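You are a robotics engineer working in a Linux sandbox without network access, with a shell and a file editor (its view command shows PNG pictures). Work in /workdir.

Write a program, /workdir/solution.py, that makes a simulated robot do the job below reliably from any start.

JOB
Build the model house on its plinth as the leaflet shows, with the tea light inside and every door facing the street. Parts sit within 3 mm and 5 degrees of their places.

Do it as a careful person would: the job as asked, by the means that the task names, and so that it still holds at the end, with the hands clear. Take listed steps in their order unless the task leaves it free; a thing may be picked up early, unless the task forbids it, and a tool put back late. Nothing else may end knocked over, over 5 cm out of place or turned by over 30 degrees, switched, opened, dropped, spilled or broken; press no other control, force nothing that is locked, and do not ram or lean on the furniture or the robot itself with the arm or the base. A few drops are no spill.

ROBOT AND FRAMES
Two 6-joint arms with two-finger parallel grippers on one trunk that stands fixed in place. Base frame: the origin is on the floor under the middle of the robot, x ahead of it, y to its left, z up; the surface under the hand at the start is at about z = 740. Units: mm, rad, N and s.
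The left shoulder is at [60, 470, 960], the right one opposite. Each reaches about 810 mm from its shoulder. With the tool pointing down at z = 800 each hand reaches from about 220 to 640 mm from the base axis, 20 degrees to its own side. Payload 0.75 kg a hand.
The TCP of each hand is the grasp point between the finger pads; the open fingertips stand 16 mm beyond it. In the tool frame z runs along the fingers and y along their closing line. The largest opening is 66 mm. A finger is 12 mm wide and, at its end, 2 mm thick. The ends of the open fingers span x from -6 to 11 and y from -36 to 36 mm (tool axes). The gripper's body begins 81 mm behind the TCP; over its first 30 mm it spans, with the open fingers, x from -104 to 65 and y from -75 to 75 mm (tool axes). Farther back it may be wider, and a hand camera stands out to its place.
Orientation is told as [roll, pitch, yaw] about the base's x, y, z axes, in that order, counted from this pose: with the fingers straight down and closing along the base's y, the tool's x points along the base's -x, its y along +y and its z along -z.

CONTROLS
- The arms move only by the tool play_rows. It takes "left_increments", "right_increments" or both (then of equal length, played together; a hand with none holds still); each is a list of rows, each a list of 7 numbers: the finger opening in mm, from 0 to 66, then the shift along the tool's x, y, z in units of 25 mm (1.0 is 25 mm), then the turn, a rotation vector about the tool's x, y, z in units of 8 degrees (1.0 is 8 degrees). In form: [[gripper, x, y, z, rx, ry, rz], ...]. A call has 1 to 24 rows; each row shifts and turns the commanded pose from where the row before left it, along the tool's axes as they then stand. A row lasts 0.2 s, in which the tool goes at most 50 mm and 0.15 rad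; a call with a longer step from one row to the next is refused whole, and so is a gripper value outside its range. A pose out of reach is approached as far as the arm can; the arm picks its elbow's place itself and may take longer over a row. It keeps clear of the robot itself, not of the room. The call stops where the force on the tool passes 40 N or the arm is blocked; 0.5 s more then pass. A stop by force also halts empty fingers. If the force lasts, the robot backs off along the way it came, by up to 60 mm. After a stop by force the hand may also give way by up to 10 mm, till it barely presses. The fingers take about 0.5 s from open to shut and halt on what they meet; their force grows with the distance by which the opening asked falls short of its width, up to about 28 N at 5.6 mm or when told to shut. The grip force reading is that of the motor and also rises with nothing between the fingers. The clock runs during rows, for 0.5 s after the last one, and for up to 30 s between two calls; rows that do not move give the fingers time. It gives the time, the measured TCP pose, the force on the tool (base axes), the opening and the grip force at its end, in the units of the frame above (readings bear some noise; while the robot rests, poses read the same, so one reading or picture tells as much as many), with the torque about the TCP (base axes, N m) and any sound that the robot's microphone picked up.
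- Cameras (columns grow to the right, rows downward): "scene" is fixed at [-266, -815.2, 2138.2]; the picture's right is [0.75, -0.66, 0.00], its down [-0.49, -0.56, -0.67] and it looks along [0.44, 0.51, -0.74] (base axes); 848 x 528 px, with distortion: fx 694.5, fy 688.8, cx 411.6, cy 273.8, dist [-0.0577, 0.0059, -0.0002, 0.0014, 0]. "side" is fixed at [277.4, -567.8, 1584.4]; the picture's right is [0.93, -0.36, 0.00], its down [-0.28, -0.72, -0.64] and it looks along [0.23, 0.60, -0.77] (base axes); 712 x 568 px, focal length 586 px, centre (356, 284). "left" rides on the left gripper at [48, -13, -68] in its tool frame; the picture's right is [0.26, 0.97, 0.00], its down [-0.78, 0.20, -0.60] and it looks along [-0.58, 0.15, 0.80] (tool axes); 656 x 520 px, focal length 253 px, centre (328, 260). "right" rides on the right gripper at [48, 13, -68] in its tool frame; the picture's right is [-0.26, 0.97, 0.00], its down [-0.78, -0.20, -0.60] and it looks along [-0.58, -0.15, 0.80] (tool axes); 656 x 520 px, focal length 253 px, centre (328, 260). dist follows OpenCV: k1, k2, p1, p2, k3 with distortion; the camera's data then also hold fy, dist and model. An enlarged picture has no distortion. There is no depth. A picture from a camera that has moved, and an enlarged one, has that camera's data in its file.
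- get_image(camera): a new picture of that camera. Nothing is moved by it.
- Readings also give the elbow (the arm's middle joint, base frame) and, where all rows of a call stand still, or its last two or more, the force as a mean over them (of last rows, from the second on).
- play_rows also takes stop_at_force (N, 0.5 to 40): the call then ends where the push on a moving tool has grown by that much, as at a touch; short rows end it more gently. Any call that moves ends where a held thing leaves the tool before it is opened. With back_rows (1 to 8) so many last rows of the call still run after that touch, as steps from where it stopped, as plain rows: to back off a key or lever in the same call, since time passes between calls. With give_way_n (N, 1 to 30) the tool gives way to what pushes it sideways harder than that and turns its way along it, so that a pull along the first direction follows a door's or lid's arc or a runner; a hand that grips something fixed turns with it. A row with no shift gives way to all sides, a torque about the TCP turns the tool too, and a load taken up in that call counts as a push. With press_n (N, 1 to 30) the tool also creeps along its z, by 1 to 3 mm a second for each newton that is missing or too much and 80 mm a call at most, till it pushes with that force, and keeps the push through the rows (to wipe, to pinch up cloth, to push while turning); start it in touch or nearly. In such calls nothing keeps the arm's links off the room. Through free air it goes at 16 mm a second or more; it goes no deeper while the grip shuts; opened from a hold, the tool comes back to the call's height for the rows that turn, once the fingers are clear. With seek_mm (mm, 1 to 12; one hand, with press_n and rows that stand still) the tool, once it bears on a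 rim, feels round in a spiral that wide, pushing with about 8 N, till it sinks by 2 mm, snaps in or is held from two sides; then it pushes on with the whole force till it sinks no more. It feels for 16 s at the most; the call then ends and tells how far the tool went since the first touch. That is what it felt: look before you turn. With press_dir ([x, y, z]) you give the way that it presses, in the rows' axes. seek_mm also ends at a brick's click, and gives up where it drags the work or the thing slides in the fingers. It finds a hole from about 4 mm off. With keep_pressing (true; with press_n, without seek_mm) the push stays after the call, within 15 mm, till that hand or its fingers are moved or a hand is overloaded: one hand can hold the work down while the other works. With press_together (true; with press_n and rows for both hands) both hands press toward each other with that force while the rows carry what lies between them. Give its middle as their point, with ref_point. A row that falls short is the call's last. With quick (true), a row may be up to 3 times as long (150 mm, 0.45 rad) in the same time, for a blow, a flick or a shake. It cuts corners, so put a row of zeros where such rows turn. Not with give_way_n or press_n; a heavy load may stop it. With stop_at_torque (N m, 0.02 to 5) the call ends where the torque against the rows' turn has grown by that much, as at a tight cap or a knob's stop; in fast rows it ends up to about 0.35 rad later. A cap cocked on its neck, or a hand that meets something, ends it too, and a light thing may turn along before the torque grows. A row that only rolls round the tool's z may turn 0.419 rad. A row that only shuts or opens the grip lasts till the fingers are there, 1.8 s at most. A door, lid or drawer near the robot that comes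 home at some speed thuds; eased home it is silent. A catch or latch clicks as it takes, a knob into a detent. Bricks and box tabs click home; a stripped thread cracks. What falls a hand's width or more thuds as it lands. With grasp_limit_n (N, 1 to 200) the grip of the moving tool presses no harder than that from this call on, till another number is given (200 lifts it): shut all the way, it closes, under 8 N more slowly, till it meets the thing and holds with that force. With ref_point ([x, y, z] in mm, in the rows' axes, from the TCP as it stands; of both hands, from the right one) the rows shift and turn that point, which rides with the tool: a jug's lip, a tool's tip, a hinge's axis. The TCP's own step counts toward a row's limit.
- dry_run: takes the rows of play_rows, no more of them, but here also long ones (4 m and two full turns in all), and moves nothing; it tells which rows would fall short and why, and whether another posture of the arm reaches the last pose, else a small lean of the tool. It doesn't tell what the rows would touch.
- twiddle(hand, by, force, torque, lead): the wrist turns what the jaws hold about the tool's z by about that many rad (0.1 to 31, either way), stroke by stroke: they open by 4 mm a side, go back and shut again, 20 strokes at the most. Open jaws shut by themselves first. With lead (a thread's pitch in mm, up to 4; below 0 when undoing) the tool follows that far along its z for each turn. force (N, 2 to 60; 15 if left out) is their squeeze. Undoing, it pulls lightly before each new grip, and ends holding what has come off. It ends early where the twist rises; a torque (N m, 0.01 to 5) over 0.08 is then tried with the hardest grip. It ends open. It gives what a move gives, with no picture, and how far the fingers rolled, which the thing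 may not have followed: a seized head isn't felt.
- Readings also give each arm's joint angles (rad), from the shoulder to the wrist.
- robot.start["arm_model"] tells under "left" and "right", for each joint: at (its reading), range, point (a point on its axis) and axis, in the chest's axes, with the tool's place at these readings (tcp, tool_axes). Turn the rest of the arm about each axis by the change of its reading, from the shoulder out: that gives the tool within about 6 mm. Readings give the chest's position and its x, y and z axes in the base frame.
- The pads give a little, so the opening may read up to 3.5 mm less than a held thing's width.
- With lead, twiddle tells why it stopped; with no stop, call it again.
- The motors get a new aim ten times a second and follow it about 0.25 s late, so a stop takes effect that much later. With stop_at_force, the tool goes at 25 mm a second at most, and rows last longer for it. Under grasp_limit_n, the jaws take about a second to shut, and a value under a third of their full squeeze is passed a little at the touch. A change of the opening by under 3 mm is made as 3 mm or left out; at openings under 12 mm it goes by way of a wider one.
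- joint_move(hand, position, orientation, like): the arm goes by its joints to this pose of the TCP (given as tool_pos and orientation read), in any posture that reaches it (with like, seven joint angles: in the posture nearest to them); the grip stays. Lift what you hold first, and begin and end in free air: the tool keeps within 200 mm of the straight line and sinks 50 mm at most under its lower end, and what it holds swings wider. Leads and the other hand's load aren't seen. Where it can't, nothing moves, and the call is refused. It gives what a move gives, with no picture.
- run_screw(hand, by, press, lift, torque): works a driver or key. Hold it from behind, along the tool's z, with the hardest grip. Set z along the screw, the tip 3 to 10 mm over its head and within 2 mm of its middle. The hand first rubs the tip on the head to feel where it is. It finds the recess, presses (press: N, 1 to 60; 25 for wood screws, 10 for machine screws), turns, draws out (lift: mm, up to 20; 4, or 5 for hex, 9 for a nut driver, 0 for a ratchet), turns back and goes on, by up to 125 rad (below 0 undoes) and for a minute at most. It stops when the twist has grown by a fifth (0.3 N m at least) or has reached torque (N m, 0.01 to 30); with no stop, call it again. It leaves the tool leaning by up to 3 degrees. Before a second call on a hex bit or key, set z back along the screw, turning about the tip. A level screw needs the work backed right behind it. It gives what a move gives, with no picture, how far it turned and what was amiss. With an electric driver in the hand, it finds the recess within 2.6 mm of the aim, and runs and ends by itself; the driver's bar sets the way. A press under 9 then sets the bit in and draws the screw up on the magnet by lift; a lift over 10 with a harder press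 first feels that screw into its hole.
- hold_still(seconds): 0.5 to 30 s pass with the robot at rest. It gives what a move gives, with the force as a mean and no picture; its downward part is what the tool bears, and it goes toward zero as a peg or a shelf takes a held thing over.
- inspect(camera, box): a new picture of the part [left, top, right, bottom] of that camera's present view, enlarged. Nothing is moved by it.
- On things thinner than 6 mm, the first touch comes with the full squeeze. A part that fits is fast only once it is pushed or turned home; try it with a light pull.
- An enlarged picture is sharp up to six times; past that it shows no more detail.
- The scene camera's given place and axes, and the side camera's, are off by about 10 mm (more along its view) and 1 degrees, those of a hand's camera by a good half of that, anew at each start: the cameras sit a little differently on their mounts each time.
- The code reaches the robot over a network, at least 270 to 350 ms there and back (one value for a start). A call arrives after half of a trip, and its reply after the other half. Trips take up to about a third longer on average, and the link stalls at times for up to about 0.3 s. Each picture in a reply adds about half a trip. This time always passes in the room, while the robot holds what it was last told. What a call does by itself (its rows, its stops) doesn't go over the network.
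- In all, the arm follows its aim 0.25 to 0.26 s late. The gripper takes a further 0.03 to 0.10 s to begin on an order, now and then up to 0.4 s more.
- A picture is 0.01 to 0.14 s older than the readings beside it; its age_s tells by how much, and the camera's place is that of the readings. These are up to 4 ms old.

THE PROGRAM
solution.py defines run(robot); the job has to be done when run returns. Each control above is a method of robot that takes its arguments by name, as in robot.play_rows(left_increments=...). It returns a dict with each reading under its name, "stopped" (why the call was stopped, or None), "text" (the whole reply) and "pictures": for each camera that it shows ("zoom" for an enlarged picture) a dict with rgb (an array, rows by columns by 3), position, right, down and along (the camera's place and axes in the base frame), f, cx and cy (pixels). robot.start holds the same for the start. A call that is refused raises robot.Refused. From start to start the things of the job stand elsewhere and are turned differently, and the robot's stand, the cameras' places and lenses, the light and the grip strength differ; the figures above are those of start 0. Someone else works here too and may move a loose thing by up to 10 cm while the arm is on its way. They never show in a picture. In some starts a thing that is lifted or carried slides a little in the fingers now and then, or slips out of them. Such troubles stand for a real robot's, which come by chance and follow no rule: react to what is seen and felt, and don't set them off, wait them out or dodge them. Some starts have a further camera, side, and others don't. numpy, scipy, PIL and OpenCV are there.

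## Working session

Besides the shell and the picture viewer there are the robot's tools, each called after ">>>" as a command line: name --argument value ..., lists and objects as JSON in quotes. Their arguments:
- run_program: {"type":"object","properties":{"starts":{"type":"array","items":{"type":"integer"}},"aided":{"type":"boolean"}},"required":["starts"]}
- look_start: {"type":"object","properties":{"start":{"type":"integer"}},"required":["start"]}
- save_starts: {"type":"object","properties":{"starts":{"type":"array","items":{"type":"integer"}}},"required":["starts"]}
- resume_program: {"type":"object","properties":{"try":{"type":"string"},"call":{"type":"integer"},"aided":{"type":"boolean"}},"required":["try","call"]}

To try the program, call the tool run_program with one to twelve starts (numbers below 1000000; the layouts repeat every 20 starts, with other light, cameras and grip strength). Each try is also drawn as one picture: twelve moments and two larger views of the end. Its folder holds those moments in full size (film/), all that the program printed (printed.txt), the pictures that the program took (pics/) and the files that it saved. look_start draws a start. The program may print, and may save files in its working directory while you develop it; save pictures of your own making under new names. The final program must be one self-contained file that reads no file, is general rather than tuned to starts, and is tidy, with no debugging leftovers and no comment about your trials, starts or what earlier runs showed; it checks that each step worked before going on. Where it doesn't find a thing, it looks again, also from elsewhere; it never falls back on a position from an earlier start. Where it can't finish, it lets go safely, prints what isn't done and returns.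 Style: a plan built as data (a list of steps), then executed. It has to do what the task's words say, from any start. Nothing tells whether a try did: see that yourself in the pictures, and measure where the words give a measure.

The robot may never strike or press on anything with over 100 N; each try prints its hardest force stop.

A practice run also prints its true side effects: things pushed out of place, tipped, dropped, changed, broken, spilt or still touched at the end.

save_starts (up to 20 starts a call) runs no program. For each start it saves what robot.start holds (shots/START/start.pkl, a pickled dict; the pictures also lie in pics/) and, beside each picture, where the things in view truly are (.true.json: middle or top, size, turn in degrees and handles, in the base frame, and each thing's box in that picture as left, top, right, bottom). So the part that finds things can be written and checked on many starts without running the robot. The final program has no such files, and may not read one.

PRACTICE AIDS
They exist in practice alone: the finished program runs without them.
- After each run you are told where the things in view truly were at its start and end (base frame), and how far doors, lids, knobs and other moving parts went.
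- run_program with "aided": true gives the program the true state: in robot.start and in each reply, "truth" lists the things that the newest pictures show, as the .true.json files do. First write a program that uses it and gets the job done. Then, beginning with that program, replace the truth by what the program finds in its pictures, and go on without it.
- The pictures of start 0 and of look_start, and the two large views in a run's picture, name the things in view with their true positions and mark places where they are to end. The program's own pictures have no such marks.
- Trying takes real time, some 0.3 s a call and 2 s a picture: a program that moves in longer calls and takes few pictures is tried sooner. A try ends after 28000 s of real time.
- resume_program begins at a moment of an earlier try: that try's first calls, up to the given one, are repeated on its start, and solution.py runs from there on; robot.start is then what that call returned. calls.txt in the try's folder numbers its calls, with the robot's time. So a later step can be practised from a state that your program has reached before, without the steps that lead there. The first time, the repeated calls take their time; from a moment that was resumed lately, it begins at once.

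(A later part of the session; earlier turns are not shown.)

```bash
cd /workdir && cat src/g_arm.py src/h_site.py
```

```text
# ----------------------------------------------------------------------------------------------
# Moving an arm and taking pictures with it
# ----------------------------------------------------------------------------------------------

SHOULDER_LIFT = np.array([0.0, -1, 0, 0, 0, 0])
JOINT_PLAY = np.array([0.0045, 0, 0.006, 0, 0, 0])
PLAY_PER_REACH = np.array([0, 2.25e-5, 0, 0, 0, 0])
LEAST_STEP = np.array([0.0005, 0.002, 0.0025, 0, 0, 0])
AHEAD = np.array([550.0, 0.0, TABLE_HEIGHT])
CLEAR_SIGHT = turn(0, 0.36)
Load = namedtuple("Load", "thing grip width")
BRISK, CAREFUL, GENTLE = 44.0, 14.0, 6.0


class Mishap(Exception):
    """A step did not go as planned."""


class Arm:
    def __init__(self, robot, hand):
        self.robot, self.hand = robot, hand
        self.side = 1 if hand == "left" else -1
        self.link = Linkage(robot.start, hand)
        self.asked, self.load, self.paving = WIDEST, None, USUAL_PAVING
        self.read(robot.start)
        self.anchor()

    def read(self, reply):
        self.joints = self.link.joints_read(tool_reading(reply, self.hand))
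        self.opening = reply[self.hand + "_opening"]

    @property
    def tool(self):
        return self.link.tool(self.joints)

    @property
    def holding(self):
        return self.load is not None and max(0.6, self.load.width - 6) < self.opening < self.load.width + 5

    def anchor(self):
        """Takes it that the arm is told to be where it is. Its sag from the command has to be learnt anew."""
        self.command, self.sag, self.sag_doubt = self.joints, np.zeros(6), 100.0

    def send(self, commands):
        """Plays one row for each set of joint angles. Gives False if the arm could not follow them all."""
        for first in range(0, len(commands), 24):
            rows = []
            for command in commands[first:first + 24]:
                step = inv(forward(self.command)) @ forward(command)
                spin = Rotation.from_matrix(step[:3, :3]).as_rotvec()
                rows.append([float(value) for value in (self.asked, *step[:3, 3] / 25, *spin / (8 * DEG))])
                self.command = command
            try:
                reply = self.robot.play_rows(**{self.hand + "_increments": rows})
            except self.robot.Refused as refusal:
                self.anchor()
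                raise Mishap(f"a move of the {self.hand} arm was refused: {refusal}") from refusal
            self.read(reply)
            if reply["stopped"]:
                self.anchor()
                raise Mishap(reply["stopped"])
            if "out of reach" in reply["text"]:
                self.anchor()
                return False
        return True

    def set_fingers(self, opening):
        self.asked = float(np.clip(opening, 0, WIDEST))
        self.send([self.command] * 2)

    def glide(self, stops, pace, touching=False):
        """Goes through the stops in joint space, leading each joint that is to turn by the play of its friction."""
        play = JOINT_PLAY + PLAY_PER_REACH * np.hypot(*forward(self.joints)[:2, 3])
        corners, start, here = [self.command], self.joints, self.joints
        for stop in stops:
            way = np.sign(stop - here) * (np.abs(stop - here) > LEAST_STEP)
            here, before = np.where(way != 0, stop, here), here
            corners += [within_reach(joints - self.sag + way * play) for joints in (before, here)]
        if self.send(paced(corners, pace)) and not touching:
            lag = self.joints - self.command
            sag = np.where(way != 0, lag + way * play, np.clip(self.sag, lag - play, lag + play))
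            self.sag_doubt += 0.1 + (np.abs(self.joints - start).max() / 0.06) ** 2
            self.sag_doubt /= self.sag_doubt + 1
            self.sag = self.sag + self.sag_doubt * (sag - self.sag)
        if apart(forward(self.joints), forward(here))[0] > 30:
            raise Mishap(f"the {self.hand} arm falls short")

    def relax(self):
        """Takes the push off whatever the hand touches."""
        self.glide([self.joints], GENTLE, touching=True)

    def slide(self, goal, pace=CAREFUL, touching=False):
        """Takes the tool straight to the goal."""
        start = self.tool
        step = gap(goal, start)
        count = int(np.linalg.norm(step[:3]) / 20) + 1
        stops = self.link.joints_for(np.array([nudged(start, step * (i + 1) / count) for i in range(count)]))
        self.glide(stops, pace, touching)

    def settle(self, goal, tolerance):
        """Brings the tool to the goal, correcting till it is within the tolerance (twice that in height)."""
        self.slide(shift(z=3) @ goal, GENTLE)
        for _ in range(4):
            self.slide(goal, GENTLE)
            if np.linalg.norm(gap(goal, self.tool)[:3] * [1, 1, 0.5]) < tolerance:
                break

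    def offset(self, pose):
        """Where the held part is, counted from this pose."""
        return (self.tool @ self.load.grip - pose)[:3, 3]

    def carry_to(self, pose, height, pace=GENTLE, touching=False):
        """Takes the held part straight to this height over the pose."""
        self.slide(shift(z=height) @ pose @ inv(self.load.grip), pace, touching)

    def line_up(self, pose, height, tolerance):
        """Brings the held part to about this height over the pose, and there into line with it."""
        self.carry_to(pose, height + 4)
        for attempt in range(5):
            self.carry_to(pose, np.clip(self.offset(pose)[2], height - 1, height + 1) if attempt else height)
            if np.hypot(*self.offset(pose)[:2]) < tolerance:
                break

    def press(self, pose, push):
        """Lowers the held part to the pose, aiming deeper by the push (mm). Gives the height that is left."""
        height = self.offset(pose)[2]
        for _ in range(7):
            self.carry_to(pose, max(-push, height - 5), touching=True)
            before, height = height, self.offset(pose)[2]
            if height < 1.2 + max(0, -push) or before - height < 0.7:
                break
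        return height

    def bare_cloud(self, opening):
        return gripper_cloud(opening, [self.link.true_mount[:3, 3]])

    def cloud(self):
        """The gripper with what it holds."""
        points, extra = self.bare_cloud(self.opening)
        if self.load:
            held = apply(self.load.grip, self.load.thing.shape.points[::2])
            points, extra = np.concatenate([points, held]), np.concatenate([extra, np.zeros(len(held))])
        return points, extra

    def route(self, goal, things):
        """The stops of a way to the goal that clears the things: as low as is safe, else as clear as can be."""
        cloud, ends, clutter = self.cloud(), (self.joints, goal), Thing("clutter", shift(*AHEAD))
        tools = [self.link.tool(joints) for joints in ends]
        wanted = min(20, *(clearance(cloud, [tool], things) - 1 for tool in tools))
        best = -np.inf, None
        for height, fold in itertools.product((0, 110, 140, 180, 220, 280, 340), (0, 0.5)):
            raised = [joints + SHOULDER_LIFT * max(0, TABLE_HEIGHT + height - tool[2, 3])
                      / np.hypot(*forward(joints)[:2, 3]) for joints, tool in zip(ends, tools)]
            middle = np.mean(raised, 0) + fold * np.array([0, -0.7, 1, 0, 0, 0])
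            stops = [raised[0], middle, raised[1], goal]
            room = clearance(cloud, [self.link.tool(joints) for joints in paced([self.joints, *stops], 20)], things)
            high = clearance(cloud, [self.link.tool(joints) for joints in paced(stops[:3], 20)], [*things, clutter])
            if room >= wanted and high >= 20:
                return stops
            best = max(best, (min(room - wanted, high - 20), stops), key=lambda rated: rated[0])
        if best[0] < -15:
            raise Mishap(f"the {self.hand} arm finds no clear way")
        return best[1]

    def travel(self, goal, things):
        self.glide(self.route(goal, things), BRISK)

    def viewpoint(self, target, sight, things):
        """Joint angles that show the target clear of the fingers, as nearly as can be from this sight.

        A sight is azimuth, dip, range and roll, as for the right arm; the left one mirrors it.
        """
        changes = sorted(itertools.product(range(-4, 5), range(-2, 3), range(-2, 3), range(-8, 10)),
                         key=lambda change: np.dot(change, change))
        cameras = [shift(*target) @ turn(2, -self.side * azimuth * DEG) @ turn(1, (90 + dip) * DEG)
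                   @ shift(z=-distance) @ turn(2, (90 - self.side * roll) * DEG) @ inv(CLEAR_SIGHT)
                   for azimuth, dip, distance, roll in sight + np.array(changes) * (15, 10, 30, 20)]
        tools = np.array(cameras) @ inv(self.link.true_mount)
        joints, cloud = self.link.joints_for(tools), self.cloud()
        for index in np.flatnonzero(workable(joints, 0.15)):
            if clearance(cloud, tools[index][None], things) >= 15:
                return joints[index]
        raise Mishap(f"the {self.hand} camera finds no viewpoint")

    def snap(self, points=None, margin=0.0):
        """A picture, enlarged as far as it still holds the points with a margin (mm) around them."""
        camera = self.robot.start["pictures"][self.hand]
        box = zoom_box(View(camera, self.link.camera(self.joints)), points, margin)
        if box:
            picture = self.robot.inspect(camera=self.hand, box=box)["pictures"]["zoom"]
        else:
            picture = self.robot.get_image(camera=self.hand)["pictures"][self.hand]
        self.joints = self.link.joints_read(camera_reading(picture) @ inv(self.link.mount))
        screens = [(FINGER_SCREEN, inv(self.link.true_mount) @ seat) for seat in finger_seats(self.opening)]
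        return View(picture, self.link.camera(self.joints), screens=screens, paving=self.paving)


def within_reach(joints):
    least = least_joints(joints) - [0, 0.03, 0.15, 0.1, 0.15, 0.05]
    return np.clip(joints, least, MOST + [0, 0.015, 0.02, 0.1, 0.05, 0.05])


def paced(corners, pace):
    """Joint angles, one set a row, along the corners; the tool speeds up to the pace (mm a row) and slows again."""
    fine = np.concatenate([np.linspace(a, b, int(np.abs(b - a).max() / 0.05) + 2)[1:]
                           for a, b in zip([corners[0], *corners], corners)])
    fine[1:] = within_reach(fine[1:])
    poses = np.array([forward(joints) for joints in fine])
    shifts = np.linalg.norm(np.diff(poses[:, :3, 3], axis=0), axis=1)
    spins = np.linalg.norm(np.diff(poses[:, :3, :3], axis=0), axis=(1, 2)) / np.sqrt(2)
    effort = np.concatenate([[0], np.cumsum(np.maximum(shifts, 310 * spins) / pace + 1e-9)])
    for count in itertools.count(1):
        speeds = np.minimum(np.minimum(np.arange(count) + 1, count - np.arange(count)) / 2.5, 1)
        if speeds.sum() >= effort[-1]:
            break
    marks = np.cumsum(speeds) * effort[-1] / speeds.sum()
    return np.column_stack([np.interp(marks, effort, angles) for angles in fine.T])


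def zoom_box(view, points, margin):
    if points is None:
        return None
    pixels, depth = view.project(points)
    border = (margin * view.f / np.maximum(depth, 20))[:, None]
    low, high = np.clip((pixels - border).min(0), 0, view.size), np.clip((pixels + border).max(0), 0, view.size)
    share = max(0.2, *(high - low) / view.size)
    if share > 0.85:
        return None
    corner = np.clip((low + high - share * view.size) / 2, 0, (1 - share) * view.size)
    return [int(value) for value in (*corner, *(corner + share * view.size))]
# ----------------------------------------------------------------------------------------------
# What is where on the table
# ----------------------------------------------------------------------------------------------

PLINTH_SIGHTS = (40, 60, 380, 170), (110, 55, 280, -150), (90, 40, 280, 0), (-10, 40, 280, 0), (-10, 40, 330, -150)
SURVEY_SIGHTS = (-30, 55, 400, 180), (10, 75, 400, -160), (50, 55, 400, 180)
Area = namedtuple("Area", "views low high")


class Site:
    def __init__(self, arms):
        self.arms, self.plinth = arms, None
        self.fixtures, self.parts = [], []
        self.unexplored = [Thing("unexplored", shift(*AHEAD))]

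    @property
    def things(self):
        return self.fixtures + self.parts

    def obstacles(self, but=None):
        left, right = (self.arms[hand].link.true_shoulder[:3, 3] for hand in ("left", "right"))
        stand = Thing("stand", shift(*(left + right) / 2) @ turn(2, np.arctan2(right[0] - left[0], left[1] - right[1])))
        return [thing for thing in (*self.things, *self.unexplored, stand) if thing is not but]

    def search(self, part, *views):
        return Search(part.name, views, [thing for thing in self.things if thing is not part])

    def level(self, places):
        """The height of the table, or of the board or plinth on it, at these places."""
        levels = np.full(len(places), TABLE_HEIGHT + (BOARD_HEIGHT / 2 if self.unexplored else 0))
        for thing in self.fixtures:
            if thing.name in ("board", "plinth"):
                middle, half = thing.kind.solids[0, :3], thing.kind.solids[0, 3:6]
                over = (np.abs(apply(inv(thing.pose), places) - middle)[:, :2] < half[:2]).all(1)
                levels[over] = thing.pose[2, 3] + middle[2] + half[2]
        return levels

    def look(self, arm, target, sight, points=None, margin=0.0):
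        arm.travel(arm.viewpoint(target, sight, self.obstacles()), self.obstacles())
        return arm.snap(points, margin)

    def calibrate(self, arm):
        """Looks at the plinth from several sides, to find it and to learn the arm's faults."""
        pavings = []
        for sight in PLINTH_SIGHTS * 2:
            target = self.plinth.middle if self.plinth else AHEAD
            known = self.plinth and arm.link.sightings
            view = self.look(arm, target, sight, self.plinth.corners if known else None, 45)
            search = Search("plinth", [view])
            reach = 90 if self.plinth else 140
            rough = search.at_rest(target - reach, target + reach, lambda places: TABLE_HEIGHT)
            seen = search.best(rough, spread(12, 4), 40)
            if not seen or seen.quality < CONVINCING + 0.1:
                continue
            if not self.plinth:
                level = shift(*seen.pose[:2, 3], TABLE_HEIGHT + PLINTH_HEIGHT) @ turn(2, heading(seen.pose))
                self.plinth = Thing("plinth", level)
                self.fixtures += [self.plinth, Thing("surround", level)]
            view.pose = self.plinth.pose @ inv(seen.pose) @ view.pose
            fit([view.believe(spread(10, 3))], [self.plinth], reach=0.6)
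            arm.link.learn(arm.joints, view.pose, view.covariance)
            pavings.append(self.paving_in(view))
            arm.paving = np.median(pavings, 0)
            if len(pavings) == len(PLINTH_SIGHTS):
                return
        if len(pavings) < 3:
            raise Mishap(f"the {arm.hand} camera does not make out the plinth")

    def paving_in(self, view):
        shape = self.plinth.shape
        spots = apply(self.plinth.pose, shape.spots[shape.spot_materials == MATERIALS.index("paving")])
        pixels = view.project(spots[view.sees(spots, [self.plinth])])[0]
        return np.median(tints(lookup(view.rgb, pixels[None])[0]), 0)

    def survey(self, arm, middle, half, height=0):
        """Pictures from three sides of a square of the table, and of the room up to this height over it."""
        low, high = middle - [half, half, 0], middle + [half, half, height]
        corners = grid(*zip(low, high + 60 * Z))
        target = middle + (10 + height / 2) * Z
        return Area([self.look(arm, target, sight, corners, 20) for sight in SURVEY_SIGHTS], low, high)

    def close_views(self, arm, points, axis):
        """Two enlarged pictures of the points: one along this axis, as nearly as the arm can, and one across."""
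        middle = (points.min(0) + points.max(0)) / 2
        outward = middle - arm.link.true_shoulder[:3, 3]
        azimuth, along = (-arm.side * np.arctan2(way[1], way[0]) / DEG for way in (outward, axis))
        aside = (along - azimuth + 90) % 180 - 90
        distance = 190 + np.linalg.norm(points - middle, axis=1).max()
        return [self.look(arm, middle, (azimuth + angle, dip, distance, 180), points, 22).believe(spread(0.6, 0.1))
                for angle, dip in ((aside - np.copysign(65, aside), 55), (aside, 40))]

    def shows(self, part, views):
        """Whether enough of the part is in sight to judge it by."""
        spots = apply(part.pose, part.shape.spots[:600])
        return sum(view.sees(spots, self.things).mean() for view in views) * part.shape.area > 1200

    def deserted(self, part, view):
        """Whether the view shows bare table or board where the part should be."""
        shape, bare = part.shape, [MATERIALS.index(name) for name in ("table", "wood")]
        spots, materials = apply(part.pose, shape.spots[:600]), shape.spot_materials[:600]
        shown = view.sees(spots, self.things) & ~np.isin(materials, [*bare, MATERIALS.index("steel")])
        columns, rows = np.rint(view.project(spots[shown])[0]).astype(int).T
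        empty = cv2.erode((EVIDENCE[bare].max(0) > 0.5)[view.codes].astype(np.uint8), np.ones((5, 5))) > 0
        vacant = empty[rows, columns] & (EVIDENCE[materials[shown], view.codes[rows, columns]] < 0)
        return vacant.sum() > 15 + 0.3 * len(vacant)

    def offer(self, name, area):
        """The best match for the named thing in the area, if it is a convincing one."""
        search = Search(name, area.views, self.things, [thing for thing in self.things if thing.name != "board"])
        if area.high[2] > area.low[2]:
            thing = search.best(search.anywhere(area.low, area.high), spread(5, 12), 20)
        else:
            rough = search.at_rest(area.low, area.high, self.level)
            thing = search.best(rough, spread(5, 10 if search.kind.pinches else (0.1, 0.1, 6)), 6)
        if thing and thing.quality > CONVINCING and thing.colour > 0.3 and not self.overlaps(thing):
            return thing
        return None

    def overlaps(self, thing):
        """Whether the thing would reach into a known part."""
        spots = apply(thing.pose, thing.shape.spots[:300])
        return any((distance_to(part.kind.solids, apply(inv(part.pose), spots)) < 0.5).mean() > 0.3
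                   for part in self.parts)

    def census(self, names, areas):
        """Finds the named things in the areas, the plainest first. Gives the names of those not found."""
        missing, offers = list(names), {}
        while missing:
            for key in itertools.product(dict.fromkeys(missing), range(len(areas))):
                if key not in offers:
                    offers[key] = self.offer(key[0], areas[key[1]])
            key = max(offers, key=lambda key: offers[key].quality if offers[key] else 0)
            found = offers[key]
            if not found:
                break
            (self.parts if found.kind.pinches else self.fixtures).append(found)
            if found.name == "lamp" and found.pose[2, 2] > 0.98 and apart(found.pose, self.plinth.pose)[0] > 110:
                self.note_holder(found, areas[key[1]].views)
            missing.remove(found.name)
            offers = {key: offer for key, offer in offers.items() if key[0] in missing and not (
                offer and np.linalg.norm(offer.middle - found.middle) < offer.shape.radius + found.shape.radius)}
        return missing

    def note_holder(self, lamp, views):
        """Adds the block that the lamp stands in. Its square shows how the lamp's hidden peg is turned."""
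        self.fixtures = [thing for thing in self.fixtures if thing.name != "holder"]
        search, foot = Search("holder", views, self.things), shift(*lamp.pose[:3, 3] - 2 * Z)
        holder = max((search.fitted(foot @ turn(2, yaw * DEG), spread(0.7, (0.3, 0.3, 8)), 1.5)
                      for yaw in range(0, 90, 10)), key=lambda thing: thing.edges)
        lamp.pose = shift(*lamp.pose[:3, 3]) @ turn(2, heading(holder.pose))
        self.fixtures.append(holder)
```

```bash
cd /workdir && cat src/i_plan.py src/j_steps.py
```

```text
# ----------------------------------------------------------------------------------------------
# Planning how a part gets to its place: with which arm and grasp, and by way of which resting places
# ----------------------------------------------------------------------------------------------

STANDOFF, LEAST_ROOM, ROOM_ENOUGH, REGRASP_COST = 65.0, 1.2, 6.0, 8.0
SKEWS = np.array([0, -8, 8, -16, 16, -24, 24]) * DEG
STAGES = (-205, 15), (-190, -105), (-200, 125), (-220, -205), (-220, 230), (-220, -305), (-220, 330)
Grasp = namedtuple("Grasp", "tool width cost")
Transfer = namedtuple("Transfer", "arm grasp skew pose final cost")


def backed(tool, distance=STANDOFF):
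    """The tool drawn back from a grasp: against its fingers and upward, never sideways."""
    way = 0.6 * Z - tool[:3, 2]
    return shift(*distance * unit(way - tool[:3, 1] * (way @ tool[:3, 1]))) @ tool


def skewed(tools, skew):
    """The tool poses turned about the upright through their pads. Closing then turns the part into line."""
    turned, pads = turn(2, skew) @ tools, tools[..., :3, :] @ [*PAD, 1]
    turned[..., :3, 3] += pads - turned[..., :3, :] @ [*PAD, 1]
    return turned


@cache
def grasps_of(name):
    """The tool poses, in the part's frame, in which only the pads touch it and it does not block the camera."""
    part, grasps = Thing(name, np.eye(4)), []
    for pinch in part.kind.pinches:
        cloud = gripper_cloud(pinch.width + 4, EITHER_CAMERA)
        for closing, angle in itertools.product((pinch.axis, -pinch.axis), range(0, 360, 10)):
            fingers = Z if abs(closing[2]) < 0.9 else X
            pads = frame(pinch.point, np.column_stack([np.cross(closing, fingers), closing, fingers]))
            tool = pads @ turn(1, angle * DEG) @ shift(*-PAD)
            sight = distance_to(part.kind.solids, apply(tool, EITHER_CAMERA)).min()
            if sight > 25 and clearance(cloud, [tool], [part], table=False) > 1:
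                grasps.append(Grasp(tool, pinch.width, pinch.cost + max(0, 55 - sight) / 5))
    return grasps


def best_opening(arm, tool, width, part, others):
    """The room that the fingers have on their way to or from a grasp, and the opening that gives the most."""
    way = [tool, backed(tool, 12), backed(tool, 35), backed(tool)]
    shut = clearance(arm.bare_cloud(width), [tool], others, ROOM_ENOUGH)
    options = []
    for opening in np.minimum(width + np.array([24, 16, 11, 7]), WIDEST) if shut >= LEAST_ROOM else ():
        room = clearance(arm.bare_cloud(opening), way, [part, *others], ROOM_ENOUGH)
        options.append((min(room, shut), round(room), -opening))
    room, _, opening = max(options, default=(shut, 0, -min(width + 7, WIDEST)))
    return room, -opening


def posture_costs(arm, tools, margin=0.015):
    """How awkward the tool poses are for the arm; infinite where it cannot take them."""
    joints = arm.link.joints_for(tools)
    shoulder, elbow, forearm, wrist = (joints[..., joint] for joint in (1, 2, 3, 4))
    costs = (30 * np.maximum(shoulder - 1.1, 0) + 12 * np.maximum(1.1 - elbow, 0) + 12 * np.maximum(0.55 - wrist, 0)
             + 0.5 * forearm ** 2 + 2 * (1 + tools[..., 2, 2]) + 0.05 * joints[..., 5] ** 2)
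    palm = np.concatenate([PALM_POINTS[::9], FINGER[-1]])
    lowest = (tools[..., 2, :3] @ palm.T).min(-1) + tools[..., 2, 3]
    return np.where(workable(joints, margin) & (lowest > TABLE_HEIGHT), costs, np.inf)


def free_spots(site, part, stages=STAGES):
    """Up to three spots on the table in front of the plinth with room for the part; else the roomiest one."""
    spots = site.plinth.pose @ [shift(x, y, -PLINTH_HEIGHT) for x, y in stages]
    disc = np.concatenate([circle(share * part.shape.radius, 4) for share in (0.1, 0.4, 0.7, 1)])
    rooms = np.array([clearance((disc, np.zeros(len(disc))), [spot], site.obstacles(but=part), 15, False)
                      for spot in spots])
    return spots[rooms == rooms.max()][:3]


def resting_places(site, part, stages=STAGES):
    """Poses on the free spots in which the part would stay put."""
    spots, poses = free_spots(site, part, stages), []
    for up in part.kind.ups:
        stance = lying(part.kind, up)
        size = np.ptp(apply(stance, part.shape.corners), axis=0)
        if size[2] < 3 * size[:2].min():
            poses += [spot @ turn(2, yaw * DEG) @ stance for spot in spots for yaw in range(0, 360, 20)]
    return poses


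def plan_transfer(site, part, goals, ignored=()):
    """The first move of the cheapest way to bring the part to one of the goals, or None.

    Reach is worked out for every pose and grasp; room is checked only along the way that seems best.
    """
    grasps, arms = grasps_of(part.name), list(site.arms.values())
    others = [thing for thing in site.obstacles(but=part) if thing not in ignored]
    poses = np.array([*[part.pose] * len(SKEWS), *goals, *resting_places(site, part)])
    rows = np.arange(len(poses))
    is_start, is_goal = rows < len(SKEWS), (rows >= len(SKEWS)) & (rows < len(SKEWS) + len(goals))
    tools = poses[:, None] @ np.array([grasp.tool for grasp in grasps])
    tools[is_start] = [skewed(tools[0], skew) for skew in SKEWS]
    costs = np.hstack([posture_costs(arm, tools) + [grasp.cost / 2 for grasp in grasps] for arm in arms])
    costs[is_goal] += np.hstack([posture_costs(arm, tools[is_goal], 0.035) for arm in arms])
    costs[is_start] += 25 * np.abs(SKEWS[:, None])
    costs[~is_start] += 2 * (1 - poses[~is_start, 2, 2, None])
    for tool in part.failed_grasps:
        costs += 2 * np.tile([np.linalg.norm(grasp.tool[:3, :3] - tool[:3, :3]) < 0.5 for grasp in grasps], len(arms))
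    checked = set()
    while True:
        way, total = cheapest_way(costs, is_start, is_goal)
        fresh = {(row, column) for start, column, end in way for row in (start, end)} - checked
        if not fresh:
            break
        for row, column in fresh:
            arm, index = arms[column // len(grasps)], column % len(grasps)
            tool, room = tools[row, index], 0
            if workable(arm.link.joints_for(np.array([backed(tool), shift(z=40) @ tool]))).all():
                room = best_opening(arm, tool, grasps[index].width, Thing(part.name, poses[row]), others)[0]
            costs[row, column] += 8 / room - 8 / ROOM_ENOUGH if room >= LEAST_ROOM else np.inf
        checked |= fresh
    if not way:
        return None
    start, column, end = way[0]
    return Transfer(arms[column // len(grasps)], grasps[column % len(grasps)], SKEWS[start], poses[end],
                    is_goal[end], total)


def cheapest_way(costs, is_start, is_goal):
    """Up to three moves (row from, column, row to) from a start row to a goal row, and their cost."""
    usable = np.flatnonzero(np.isfinite(costs).any(0))
    costs, levels = costs[:, usable], [np.where(is_goal, 0, np.inf)]
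    for _ in range(3):
        onward = (costs + levels[-1][:, None])[~is_start].min(0) + REGRASP_COST
        levels.append(np.where(is_goal, 0, (costs + onward).min(1, initial=np.inf)))
    row, way = levels[-1][is_start].argmin(), []
    total = levels[-1][row]
    while np.isfinite(total) and not is_goal[row]:
        onward = costs + np.where(is_start, np.inf, levels[2 - len(way)])[:, None]
        column = (costs[row] + onward.min(0)).argmin()
        way.append((row, usable[column], onward[:, column].argmin()))
        row = way[-1][2]
    return way, total


def lies_over(thing, part, pose):
    """Whether the thing is in the way of lifting the part straight up from this pose."""
    spots = part.shape.spots[:500]
    way = [shift(z=height) @ pose for height in (5, 15, 30, 50)]
    return clearance((spots, np.zeros(len(spots))), way, [thing], table=False) < -1.5


def refuge(site, arm):
    """The best place to put down what the arm holds: at rest if that can be, else as low as the fingers allow."""
    part, grip, width = arm.load
    poses = np.array([pose @ twin for pose in resting_places(site, part) for twin in twins(part.kind)[:2]])
    poses = np.concatenate([shift(z=height) @ poses for height in (0, 4, 8)])
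    tools = poses @ inv(grip)
    costs = posture_costs(arm, tools) - 2 * poses[:, 2, 2] + 2 * np.repeat((0, 4, 8), len(poses) // 3)
    for index in np.argsort(costs)[:np.isfinite(costs).sum()]:
        if clearance(arm.bare_cloud(width + 7), [tools[index]], site.obstacles()) > 0.5:
            return poses[index]
    tool = frame(free_spots(site, part)[0][:3, 3], FINGERS_DOWN)
    return shift(z=TABLE_HEIGHT + 1 - apply(tool, arm.cloud()[0])[:, 2].min()) @ tool @ grip
# ----------------------------------------------------------------------------------------------
# The leaflet's steps
# ----------------------------------------------------------------------------------------------

# The part goes on an earlier one, at seat in that one's frame. It comes in from entry (counted from the seat),
# and is guided by what it goes into over the last depth mm.
Step = namedtuple("Step", "title part on seat entry depth push", defaults=(1.0,))
STEPS = [
    Step("tea light", "tea light", "plinth", HOUSE_SITE, (0, 0, 24), 5),
    Step("shop", "shop storey", "plinth", HOUSE_SITE, (0, 0, 24), 8),
    Step("lower floor", "floor", "shop", (0, 0, 40), (0, 0, 20), 6),
    Step("teal storey", "teal storey", "lower floor", (0, 0, 11), (0, 0, 24), 8),
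    Step("lower trough", "trough", "lower floor", (-52, 0, 11), (-6, 0, 26), 11, push=-1.0),
    Step("upper floor", "floor", "teal storey", (0, 0, 40), (0, 0, 20), 6),
    Step("pink storey", "pink storey", "upper floor", (0, 0, 11), (0, 0, 24), 8),
    Step("upper trough", "trough", "upper floor", (-52, 0, 11), (-6, 0, 26), 11, push=-1.0),
    Step("roof", "roof", "pink storey", (0, 0, 40), (0, 0, 20), 6),
    Step("stair hut", "hut", "roof", (BAY, 0, 11), (0, 0, 24), 8),
    Step("water tank", "tank", "roof", (-BAY, 0, 11), (-6, 0, 24), 8),
    Step("street lamp", "lamp", "plinth", LAMP_HOLE - 14 * Z, (0, 0, 30), 14),
]
```

```bash
cd /workdir && cat src/k_build.py; cat dev/log.py
```

```text
# ----------------------------------------------------------------------------------------------
# Carrying the steps out
# ----------------------------------------------------------------------------------------------

MOVES_PER_STEP, FINAL_CHECKS = 26, 2
SECOND_AIMS = (0, 0), (0, 0), (1, 0), (0, 1), (-1, 0), (0, -1)
SEATED_WITHIN = spread((2.6, 2.6, 3.0), (3.5, 3.5, 4))


class Builder:
    def __init__(self, robot):
        self.arms = {hand: Arm(robot, hand) for hand in ("right", "left")}
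        self.site = Site(self.arms)
        self.built, self.places, self.lost = {}, {}, []
        self.working, self.house_in_doubt = self.arms["left"], False

    def loose_parts(self, name=None):
        return [part for part in self.site.parts if part not in self.built.values() and name in (None, part.name)]

    def open_steps(self):
        return [step for step in STEPS if step.title not in self.built]

    # -- Looking around

    def use(self, arm):
        """Parks the other arm, where it overlooks the table."""
        other = self.working
        if other not in (arm, None):
            pose = shift(330, other.side * 330, 1020) @ turn(2, -other.side * 35 * DEG) @ frame((0, 0, 0), FINGERS_DOWN)
            other.asked = other.asked if other.holding else WIDEST
            other.travel(other.link.joints_for(pose), self.site.obstacles())
        self.working = arm
        return arm

    def arm_near(self, place):
        aside = place[1] - self.site.plinth.middle[1]
        return self.use(self.working if abs(aside) < 60 else self.arms["left" if aside > 0 else "right"])

    def explore(self):
        """Finds the plinth, learns the arms' faults at it, and finds the parts on the boards beside it."""
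        site, areas = self.site, []
        for arm in self.arms.values():
            site.calibrate(self.use(arm))
            areas.append(site.survey(arm, apply(site.plinth.pose, [15, arm.side * 255, -PLINTH_HEIGHT]), 185))
        self.lost = [(name, None) for name in site.census([step.part for step in STEPS], areas)]
        for area in areas:
            site.census(["board"], [area])
        site.unexplored = []
        self.built["plinth"], self.places["plinth"] = site.plinth, site.plinth.pose
        for step in STEPS:
            self.places[step.title] = self.places[step.on] @ shift(*step.seat)

    def lose(self, part):
        self.site.parts.remove(part)
        self.lost.append((part.name, part.middle))

    def seek_lost(self, needed):
        """Looks for the lost parts where they were last and, if the needed one is among them, all over."""
        site = self.site
        places = [(np.array([*last[:2], TABLE_HEIGHT]), 150, 0) for _, last in self.lost if last is not None]
        house = apply(site.plinth.pose, [0, 0, -PLINTH_HEIGHT])
        top = max(part.corners[:, 2].max() for part in self.built.values()) + 40 - TABLE_HEIGHT
        if any(np.linalg.norm(middle - house) < 130 for middle, _, _ in places):
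            places.append((house, 110, top))
        everywhere = [(apply(site.plinth.pose, [x, y, -PLINTH_HEIGHT]), 170, 0)
                      for x, y in ((0, 0), (15, -270), (-180, -150), (-180, 150), (15, 270))] + [(house, 110, top)]
        for index, (middle, half, height) in enumerate(places + everywhere):
            if self.lost and (index < len(places) or not self.loose_parts(needed)):
                area = site.survey(self.arm_near(middle), middle, half, height)
                self.lost = [(name, None) for name in site.census([name for name, _ in self.lost], [area])]

    def examine(self, part):
        """Makes sure from two sides how the part lies; it is lost if it is not there."""
        views = self.site.close_views(self.arm_near(part.middle), part.corners, part.pose[:3, 0])
        search = self.site.search(part, *views)
        seen = search.near(part.pose, spread(10, 15))
        if seen:
            seen = seen if part.confirmed else search.right_way_round(seen, 1.05)
            part.pose, part.examined = nearest_twin(part.kind, seen.pose, part.pose), True
        else:
            self.lose(part)

    def notice_changes(self):
        """Gives True if a loose part is seen to be gone from its place."""
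        views = [arm.snap() for arm in self.arms.values()]
        gone = [part for part in self.loose_parts() if any(self.site.deserted(part, view) for view in views)]
        for part in gone:
            self.lose(part)
        return bool(gone)

    # -- Checking the house

    def in_place(self, step, pose):
        place = self.places[step.title]
        return (np.abs(gap(nearest_twin(KINDS[step.part], pose, place), place)) < SEATED_WITHIN).all()

    def check_house(self):
        """Looks the house over. From the first part that seems out of place on, the steps count as open again.

        A part that sits in its place vouches for the one under it.
        """
        site, vouched = self.site, set()
        done = [step for step in STEPS if step.title in self.built]
        points = np.concatenate([part.corners for part in self.built.values()])
        views = site.close_views(self.arm_near(site.plinth.middle), points, site.plinth.pose[:3, 0])
        fit(views, [site.plinth], site.parts, 1.5)
        views = [view.believe(spread(0.3, 0.05)) for view in views]
        for step in reversed(done):
            part = self.built[step.title]
            if step.title not in vouched:
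                if not site.shows(part, views):
                    continue
                seen = site.search(part, *views).fitted(part.pose, spread(2, 2))
                part.examined = seen.edges > CRISP - 0.1 and seen.colour > 0 and self.in_place(step, seen.pose)
            if part.examined:
                vouched.add(step.on)
        for step in list(itertools.dropwhile(lambda step: self.built[step.title].examined, done)):
            del self.built[step.title]
        self.house_in_doubt = False

    # -- Picking up

    def pick(self, part, transfer):
        """Grasps and lifts the part. Gives False if a close look shows that things do not lie as was thought."""
        arm, grasp, site = self.use(transfer.arm), transfer.grasp, self.site
        arm.asked = WIDEST
        arm.travel(arm.link.joints_for(backed(skewed(part.pose @ grasp.tool, transfer.skew))), site.obstacles())
        if self.notice_changes():
            return False
        seen = site.search(part, arm.snap(part.corners, 25)).near(part.pose, spread((8, 8, 4), (4, 4, 12)))
        if not seen or displacement(part.kind, seen.pose, part.pose) > 9:
            part.examined = False
            part.failed_grasps.append(grasp.tool)
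            return False
        part.pose = nearest_twin(part.kind, seen.pose, part.pose)
        tool = skewed(part.pose @ grasp.tool, transfer.skew)
        room, arm.asked = best_opening(arm, tool, grasp.width, part, site.obstacles(but=part))
        if room < LEAST_ROOM / 2:
            return False
        part.examined = False
        part.failed_grasps.append(grasp.tool)
        arm.slide(backed(tool, 22))
        arm.settle(tool, np.clip(room / 2, 0.8, 1.5))
        self.grip(arm, part, grasp)
        self.lift(arm)
        self.look_in_hand(arm)
        part.failed_grasps.pop()
        return True

    def grip(self, arm, part, grasp):
        opening = arm.asked
        arm.set_fingers(0)
        arm.load = Load(part, inv(grasp.tool), grasp.width)
        if not arm.holding:
            arm.load = None
            arm.set_fingers(opening)
            raise Mishap(f"the fingers do not close on the {part.name} as they should")
        self.site.parts.remove(part)
        part.confirmed = False

    def lift(self, arm):
        """Takes the held part straight up, or first out from under what overhangs it."""
        outward, cloud = -unit(arm.tool[:3, 2] * [1, 1, 0]), arm.cloud()
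        ways = [[shift(*distance * outward + height * Z) @ arm.tool for height in (3, 12, 25, 40)]
                for distance in (0, 15, 30, 45)]
        above = [part for part in self.built.values() if part.corners[:, 2].min() > arm.load.thing.middle[2]]
        way = max(ways, key=lambda way: clearance(cloud, way, above, 0, False))
        if way is not ways[0]:
            arm.slide(way[0])
        arm.slide(way[-1])

    def look_in_hand(self, arm, around=()):
        """Corrects the grip from a picture of the held part and of the things around."""
        part, grip, _ = arm.load
        if not arm.holding:
            raise Mishap(f"the {part.name} is not in the hand")
        part.pose = arm.tool @ grip
        view = arm.snap(np.concatenate([part.corners, *(thing.corners for thing in around)]), 10)
        seen = self.site.search(part, view).pinched(arm.tool @ grip, arm.tool @ shift(*PAD))
        if not seen:
            raise Mishap(f"the {part.name} is not made out in the hand")
        part.pose = nearest_twin(part.kind, seen.pose, part.pose)
        arm.load = arm.load._replace(grip=inv(arm.tool) @ part.pose)
        return view

    # -- Putting down

    def require_room(self, arm, pose):
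        """Makes sure that the part, as it sits in the hand now, can be put at this pose."""
        part, grip, width = arm.load
        tool = pose @ inv(grip)
        room = best_opening(arm, tool, width, Thing(part.name, pose), self.site.obstacles())[0]
        if room < -0.5 or not workable(arm.link.joints_for(tool), -0.01):
            raise Mishap(f"the {part.name} sits badly in the hand")

    def bring(self, arm, pose):
        """Takes the held part over this pose, and straight down to it."""
        below = [thing.corners[:, 2].max() for thing in self.site.things if thing.name != "surround"
                 and np.linalg.norm((thing.middle - pose[:3, 3])[:2]) < 90]
        rise = max(0, max(below, default=0) + 15 - pose[2, 3])
        arm.travel(arm.link.joints_for(shift(z=rise + 8) @ pose @ inv(arm.load.grip)), self.site.obstacles())
        arm.carry_to(pose, 0, CAREFUL)

    def let_go(self, arm):
        """Opens the fingers as far as there is room, and draws back."""
        arm.relax()
        part, grip, width = arm.load
        part.pose, arm.load = arm.tool @ grip, None
        opening = best_opening(arm, arm.tool, width, part, self.site.obstacles())[1]
        self.site.parts.append(part)
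        arm.set_fingers(opening)
        arm.glide(arm.link.joints_for(np.array([backed(arm.tool, 20), backed(arm.tool)])), CAREFUL)
        return part

    def set_down(self, arm, pose):
        self.require_room(arm, pose)
        self.bring(arm, shift(z=22) @ pose)
        self.look_in_hand(arm)
        arm.line_up(pose, 6, 3)
        if arm.press(pose, 0.5) > 5:
            raise Mishap("the resting place is not free")
        self.let_go(arm).examined = True

    def seat(self, arm, step, twin):
        """Puts the held part in its place, looking afresh and trying again if it meets a rim."""
        place, support = self.places[step.title] @ twin, self.built[step.on]
        entry = shift(*self.site.plinth.pose[:3, :3] @ step.entry) @ place
        self.require_room(arm, place)
        self.bring(arm, entry)
        for aim in SECOND_AIMS:
            view = self.look_in_hand(arm, [support])
            self.require_room(arm, place)
            self.house_in_doubt = True
            goal = shift(*aim) @ self.as_reached(arm, view, support) @ inv(support.pose) @ place
            arm.line_up(goal, step.depth + 3.5, 0.8)
            if arm.press(goal, step.push) < 2.8:
                break
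            arm.relax()
            arm.slide(shift(z=step.entry[2] - arm.offset(goal)[2]) @ arm.tool)
            arm.carry_to(entry, 0, CAREFUL)
        else:
            raise Mishap(f"the {step.title} does not go in")
        for _ in range(3):
            off = gap(arm.tool @ arm.load.grip, place)
            if np.hypot(*off[:2]) > 1.2 or abs(off[5]) > 1.2 * DEG:
                arm.carry_to(place, off[2] - 0.5, touching=True)
        self.let_go(arm)

    def as_reached(self, arm, view, support):
        """Where the support is by the arm's own reckoning, going by the view of it and of the plinth."""
        reckoned, held = view.pose, arm.load.thing
        seen = [self.site.plinth]
        if support is not self.site.plinth:
            seen.append(Thing(support.name, support.pose).believe(spread((1.2, 1.2, 0.2), (0.2, 0.2, 1.5))))
        others = [held, *(thing for thing in self.site.parts if thing is not support)]
        view.believe(spread(1.0, 0.2))
        for reach in 2.5, 0.7:
            held.pose = view.pose @ inv(arm.link.true_mount) @ arm.load.grip
            fit([view], seen, others, reach, 0.2)
        return reckoned @ inv(view.pose) @ seen[-1].pose

    # -- One move

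    def uppermost(self, part):
        """The part, or the one that has to go first as it lies on top of it."""
        over = [other for other in self.loose_parts()
                if other.middle[2] > part.middle[2] and lies_over(other, part, part.pose)]
        return self.uppermost(max(over, key=lambda other: other.middle[2])) if over else part

    def set_aside(self, parts):
        """The move that takes the first of these parts, for which there is one, out of the way."""
        for part in map(self.uppermost, parts):
            transfer = plan_transfer(self.site, part, resting_places(self.site, part, STAGES[::-1]))
            if transfer:
                return part, transfer._replace(final=False)
        raise Mishap("no way is found to get at the part")

    def next_move(self, step):
        """The part to move next for this step, and how: the step's own, or one that is in its way."""
        place, loose = self.places[step.title], self.loose_parts()
        goals = [place @ twin for twin in twins(KINDS[step.part])]
        for ignored in (), loose:
            plans = [(part, plan_transfer(self.site, part, goals, ignored)) for part in self.loose_parts(step.part)]
            part, transfer = min(plans, key=lambda plan: plan[1].cost if plan[1] else np.inf)
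            if transfer:
                break
        else:
            part.examined = False
            raise Mishap(f"no way is found to move the {step.part}")
        others = [other for other in loose if other is not part]
        on_top = [other for other in others if lies_over(other, part, part.pose) or lies_over(other, part, place)]
        if on_top:
            return self.set_aside([max(on_top, key=lambda other: other.middle[2])])
        if not ignored:
            return part, transfer
        tools = [skewed(part.pose @ transfer.grasp.tool, transfer.skew), transfer.pose @ transfer.grasp.tool]
        cloud = transfer.arm.bare_cloud(transfer.grasp.width + 10)
        rooms = {other: clearance(cloud, [*tools, *map(backed, tools)], [other], table=False) for other in others}
        return self.set_aside([other for other in sorted(rooms, key=rooms.get) if rooms[other] < ROOM_ENOUGH])

    def advance(self, step):
        """Ticks the step off if its part is seen to sit in its place; else makes one move toward that."""
        self.seek_lost(step.part)
        place = self.places[step.title]
        for part in sorted(self.loose_parts(step.part), key=lambda part: apart(part.pose, place)[0]):
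            if not part.examined:
                self.examine(part)
            if part.examined and self.in_place(step, part.pose):
                part.pose, part.confirmed = place, True
                self.built[step.title], self.house_in_doubt = part, False
                return
        if self.house_in_doubt:
            self.check_house()
        if not self.loose_parts(step.part):
            raise Mishap(f"the {step.part} is not found")
        if step is not self.open_steps()[0] or any(last is not None for _, last in self.lost):
            return
        part, transfer = self.next_move(step)
        if not part.examined:
            self.examine(part)
        elif self.pick(part, transfer):
            if transfer.final:
                self.seat(transfer.arm, step, inv(place) @ transfer.pose)
            else:
                self.set_down(transfer.arm, transfer.pose)

    def recover(self):
        """After a mishap: puts down what is still held, or notes where it was lost, and frees the hand."""
        arm, site = self.working, self.site
        if arm.holding:
            self.withdraw(arm, shift(z=30) @ arm.tool)
            pose = refuge(site, arm)
            self.bring(arm, shift(z=22) @ pose)
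            arm.press(pose, 0.5)
            self.let_go(arm)
            return
        if arm.load:
            part, grip, width = arm.load
            part.pose, arm.load = arm.tool @ grip, None
            self.lost.append((part.name, part.middle))
            self.house_in_doubt |= np.linalg.norm((part.middle - site.plinth.middle)[:2]) < 150
            arm.set_fingers(max(arm.opening, width) + 6)
        self.withdraw(arm, backed(arm.tool, 50))

    def withdraw(self, arm, goal):
        """Slides the tool to the goal if it is close to something and has more room there."""
        here, there = (clearance(arm.cloud(), [tool], self.site.obstacles(), 20) for tool in (arm.tool, goal))
        if there > here and workable(arm.link.joints_for(goal), -0.05):
            arm.slide(goal)

    # -- The whole job

    def attempt(self, action, *arguments):
        """Does the action, and sets things right if it goes wrong. Gives True if it went well."""
        for index, action in enumerate([partial(action, *arguments), *[self.recover] * 3]):
            try:
                action()
                return index == 0
            except Mishap as mishap:
                print(f"Mishap: {mishap}.")
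        return False

    def build(self):
        """Works through the steps in their order, checks the whole house, and mends what is amiss."""
        patience = {step.title: MOVES_PER_STEP for step in STEPS}
        for checks_left in range(FINAL_CHECKS, -1, -1):
            while self.open_steps():
                step = self.open_steps()[0]
                patience[step.title] -= 1 if self.attempt(self.advance, step) else 2
                if patience[step.title] < 0 and step.title not in self.built:
                    return
            if checks_left and self.attempt(self.check_house) and not self.open_steps():
                return


def run(robot):
    builder = Builder(robot)
    if any(builder.attempt(builder.explore) for _ in range(3)):
        builder.build()
    builder.attempt(builder.use, None)
    undone = [step.title for step in builder.open_steps()]
    print(f"Not done: {', '.join(undone)}." if undone else "The house is built.")
import pickle, time, traceback, json
NOTES=open('notes.txt','w',buffering=1); np.set_printoptions(precision=1,suppress=True,linewidth=250)
LOGF=open('log.pkl','wb'); ST=dict(n=0,clock=0,pending=None,b=None,truth=None,view=0,mishaps=0); LIMIT=2300
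def note(*a): print(f"[{ST['n']} {ST['clock']:.0f}s]",*a,file=NOTES)
def pack(v): return dict(pic=dict(rgb=v.rgb,f=v.f,cx=v.centre[0]+.5,cy=v.centre[1]+.5),pose=v.pose,seats=[s for _,s in v.screens],paving=v.paving)
def six(g): return f"{g[:3]} {g[3:]/DEG}"
def flush():
    if ST['pending']:
        v,d=ST['pending']; b=ST['b']; ST['pending']=None
        held=[a.load.thing for a in b.arms.values() if a.load]
        d.update(after=[(t.name,t.pose) for t in b.site.things+held],pose_after=v.pose); pickle.dump(d,LOGF); LOGF.flush()
class Spy:
    def __init__(s,r): s.r=r; s.start=r.start; s.Refused=r.Refused
    def __getattr__(s,n):
        def call(**k):
            if ST['clock']>LIMIT or ST['mishaps']>14: raise RuntimeError('cutoff')
            flush(); rep=getattr(s.r,n)(**k); ST['n']+=1; ST['clock']=rep.get('clock',ST['clock']); ST['truth']=rep.get('truth'); ST['reply']=rep
            if rep.get('stopped') or 'out of reach' in rep['text']: note('STOP',rep.get('stopped'),{h:(rep[h+'_joint angles'],rep[h+'_contact_force']) for h in('left','right') if h+'_increments' in k},rep['text'][-300:].replace('\n',' '))
            elif 'sound' in rep['text'] or 'heard' in rep['text']: note('SOUND',[l for l in rep['text'].split('\n') if 'sound' in l or 'heard' in l])
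            return rep
        return call
def hook(cls,name,after,before=None):
    f=getattr(cls,name)
    def g(self,*a,**k):
        pre=before(self,*a,**k) if before else None; r=f(self,*a,**k); after(self,r,pre,*a,**k); return r
    setattr(cls,name,g)
def _snap(arm,v,pre,*a,**k):
    b=ST['b']; held=[x.load.thing for x in b.arms.values() if x.load]; ST['view']+=1
    ST['pending']=v,dict(pack(v),joints=arm.joints,mount=arm.link.true_mount,i=ST['view'],n=ST['n'],hand=arm.hand,before=[(t.name,t.pose) for t in b.site.things+held],truth=ST['truth'],faults=arm.link.faults,held=bool(held))
hook(Arm,'snap',_snap)
hook(Builder,'__init__',lambda s,r,p,*a: ST.update(b=s))
hook(Site,'calibrate',lambda s,r,p,a: note('cal',a.hand,np.array([apart(c,a.link.camera(q))[0] for q,c,w in a.link.sightings])))
def W(): return shift(548,-22,766)@inv(ST['b'].site.plinth.pose)
def where(t): P=W()@t.pose; return f"{apply(P,t.shape.middle)} y{heading(P)/DEG:.0f} t{np.degrees(np.arccos(np.clip(P[2,2],-1,1))):.0f}"
def _census(s,r,pre,names,areas):
    for t in s.things:
        if t not in pre: note('  found',t.name,where(t),f'{t.colour:.2f}/{t.edges:.2f}')
    if r: note('  MISSING',r)
hook(Site,'census',_census,lambda s,*a: s.things)
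def _move(s,r,pre,step):
    t,tr=r; f=lambda T:f"{np.degrees(np.arccos(-T[2,2])):.0f}{'^' if T[2,0]>0 else 'v'}"
    note('PLAN',step.title,':',t.name,where(t),tr.arm.hand,f'w{tr.grasp.width} at',(tr.grasp.tool@[*PAD,1])[:3],f(t.pose@tr.grasp.tool),f(tr.pose@tr.grasp.tool),f'skew {tr.skew/DEG:.0f} cost {tr.cost:.0f}','FINAL' if tr.final else (W()@tr.pose)[:3,3])
hook(Builder,'next_move',_move)
hook(Search,'near',lambda s,r,p,pose,d: note(f" view{ST['view']}",s.name,f'{r.colour:.2f}/{r.edges:.2f} moved '+six(gap(nearest_twin(s.kind,r.pose,pose),pose)) if r else 'NOT SEEN'))
hook(Search,'right_way_round',lambda s,r,p,t,l=1: l>1 and r is not t and note('  TURNED',six(gap(r.pose,t.pose)),r.rating/t.rating))
hook(Search,'pinched',lambda s,r,p,pose,pads: note(f" view{ST['view']} hand",s.name,f'{r.colour:.2f}/{r.edges:.2f} slid '+six(gap(inv(pads)@nearest_twin(s.kind,r.pose,pose)@inv(pose)@pads,np.eye(4))) if r else 'NOT SEEN'))
hook(Site,'shows',lambda s,r,p,part,v: r or note('  hidden',part.name))
def _slide(a,r,pre,goal,pace=CAREFUL,touching=False):
    if pace==GENTLE:
        g=a.load.grip if a.load else np.eye(4); note('   slide',gap(goal@g,pre@g)[:3],'miss',six(gap(a.tool@g,goal@g)),'F',ST['reply'][a.hand+'_contact_force'],'lag',(a.joints-a.command)*1e3)
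hook(Arm,'slide',_slide,lambda a,*x,**k:a.tool)
hook(Arm,'set_fingers',lambda a,r,p,o: note('  fingers',round(o,1),'->',a.opening))
hook(Arm,'press',lambda a,r,p,pose,push: note('  pressed',a.offset(pose)))
hook(Builder,'as_reached',lambda s,r,p,arm,v,sup: note('  support',six(gap(sup.pose,p)),'reckoned',six(gap(r,sup.pose))),lambda s,arm,v,sup:sup.pose)
def _inplace(s,r,pre,step,pose):
    g=gap(nearest_twin(KINDS[step.part],pose,s.places[step.title]),s.places[step.title])
    if np.linalg.norm(g[:3])<30: note(' IN PLACE' if r else ' NOT IN PLACE',step.title,six(g))
hook(Builder,'in_place',_inplace)
hook(Builder,'check_house',lambda s,r,p: note(' CHECKED house, open:',[t.title for t in s.open_steps()][:1],f"view{ST['view']}"))
hook(Builder,'lose',lambda s,r,p,part: note(' LOSE',part.name,where(part),f"view{ST['view']}"))
_print=print
def print(*a,**k):
    if not k: note('PRINT',*a); ST['mishaps']+=1
    _print(*a,**k)
_run=run
def run(robot):
    t=time.process_time()
    try: _run(Spy(robot))
    except Exception as e: note(traceback.format_exc()); _print('CRASH',repr(e)[:200])
    flush(); note('cpu',time.process_time()-t)
```

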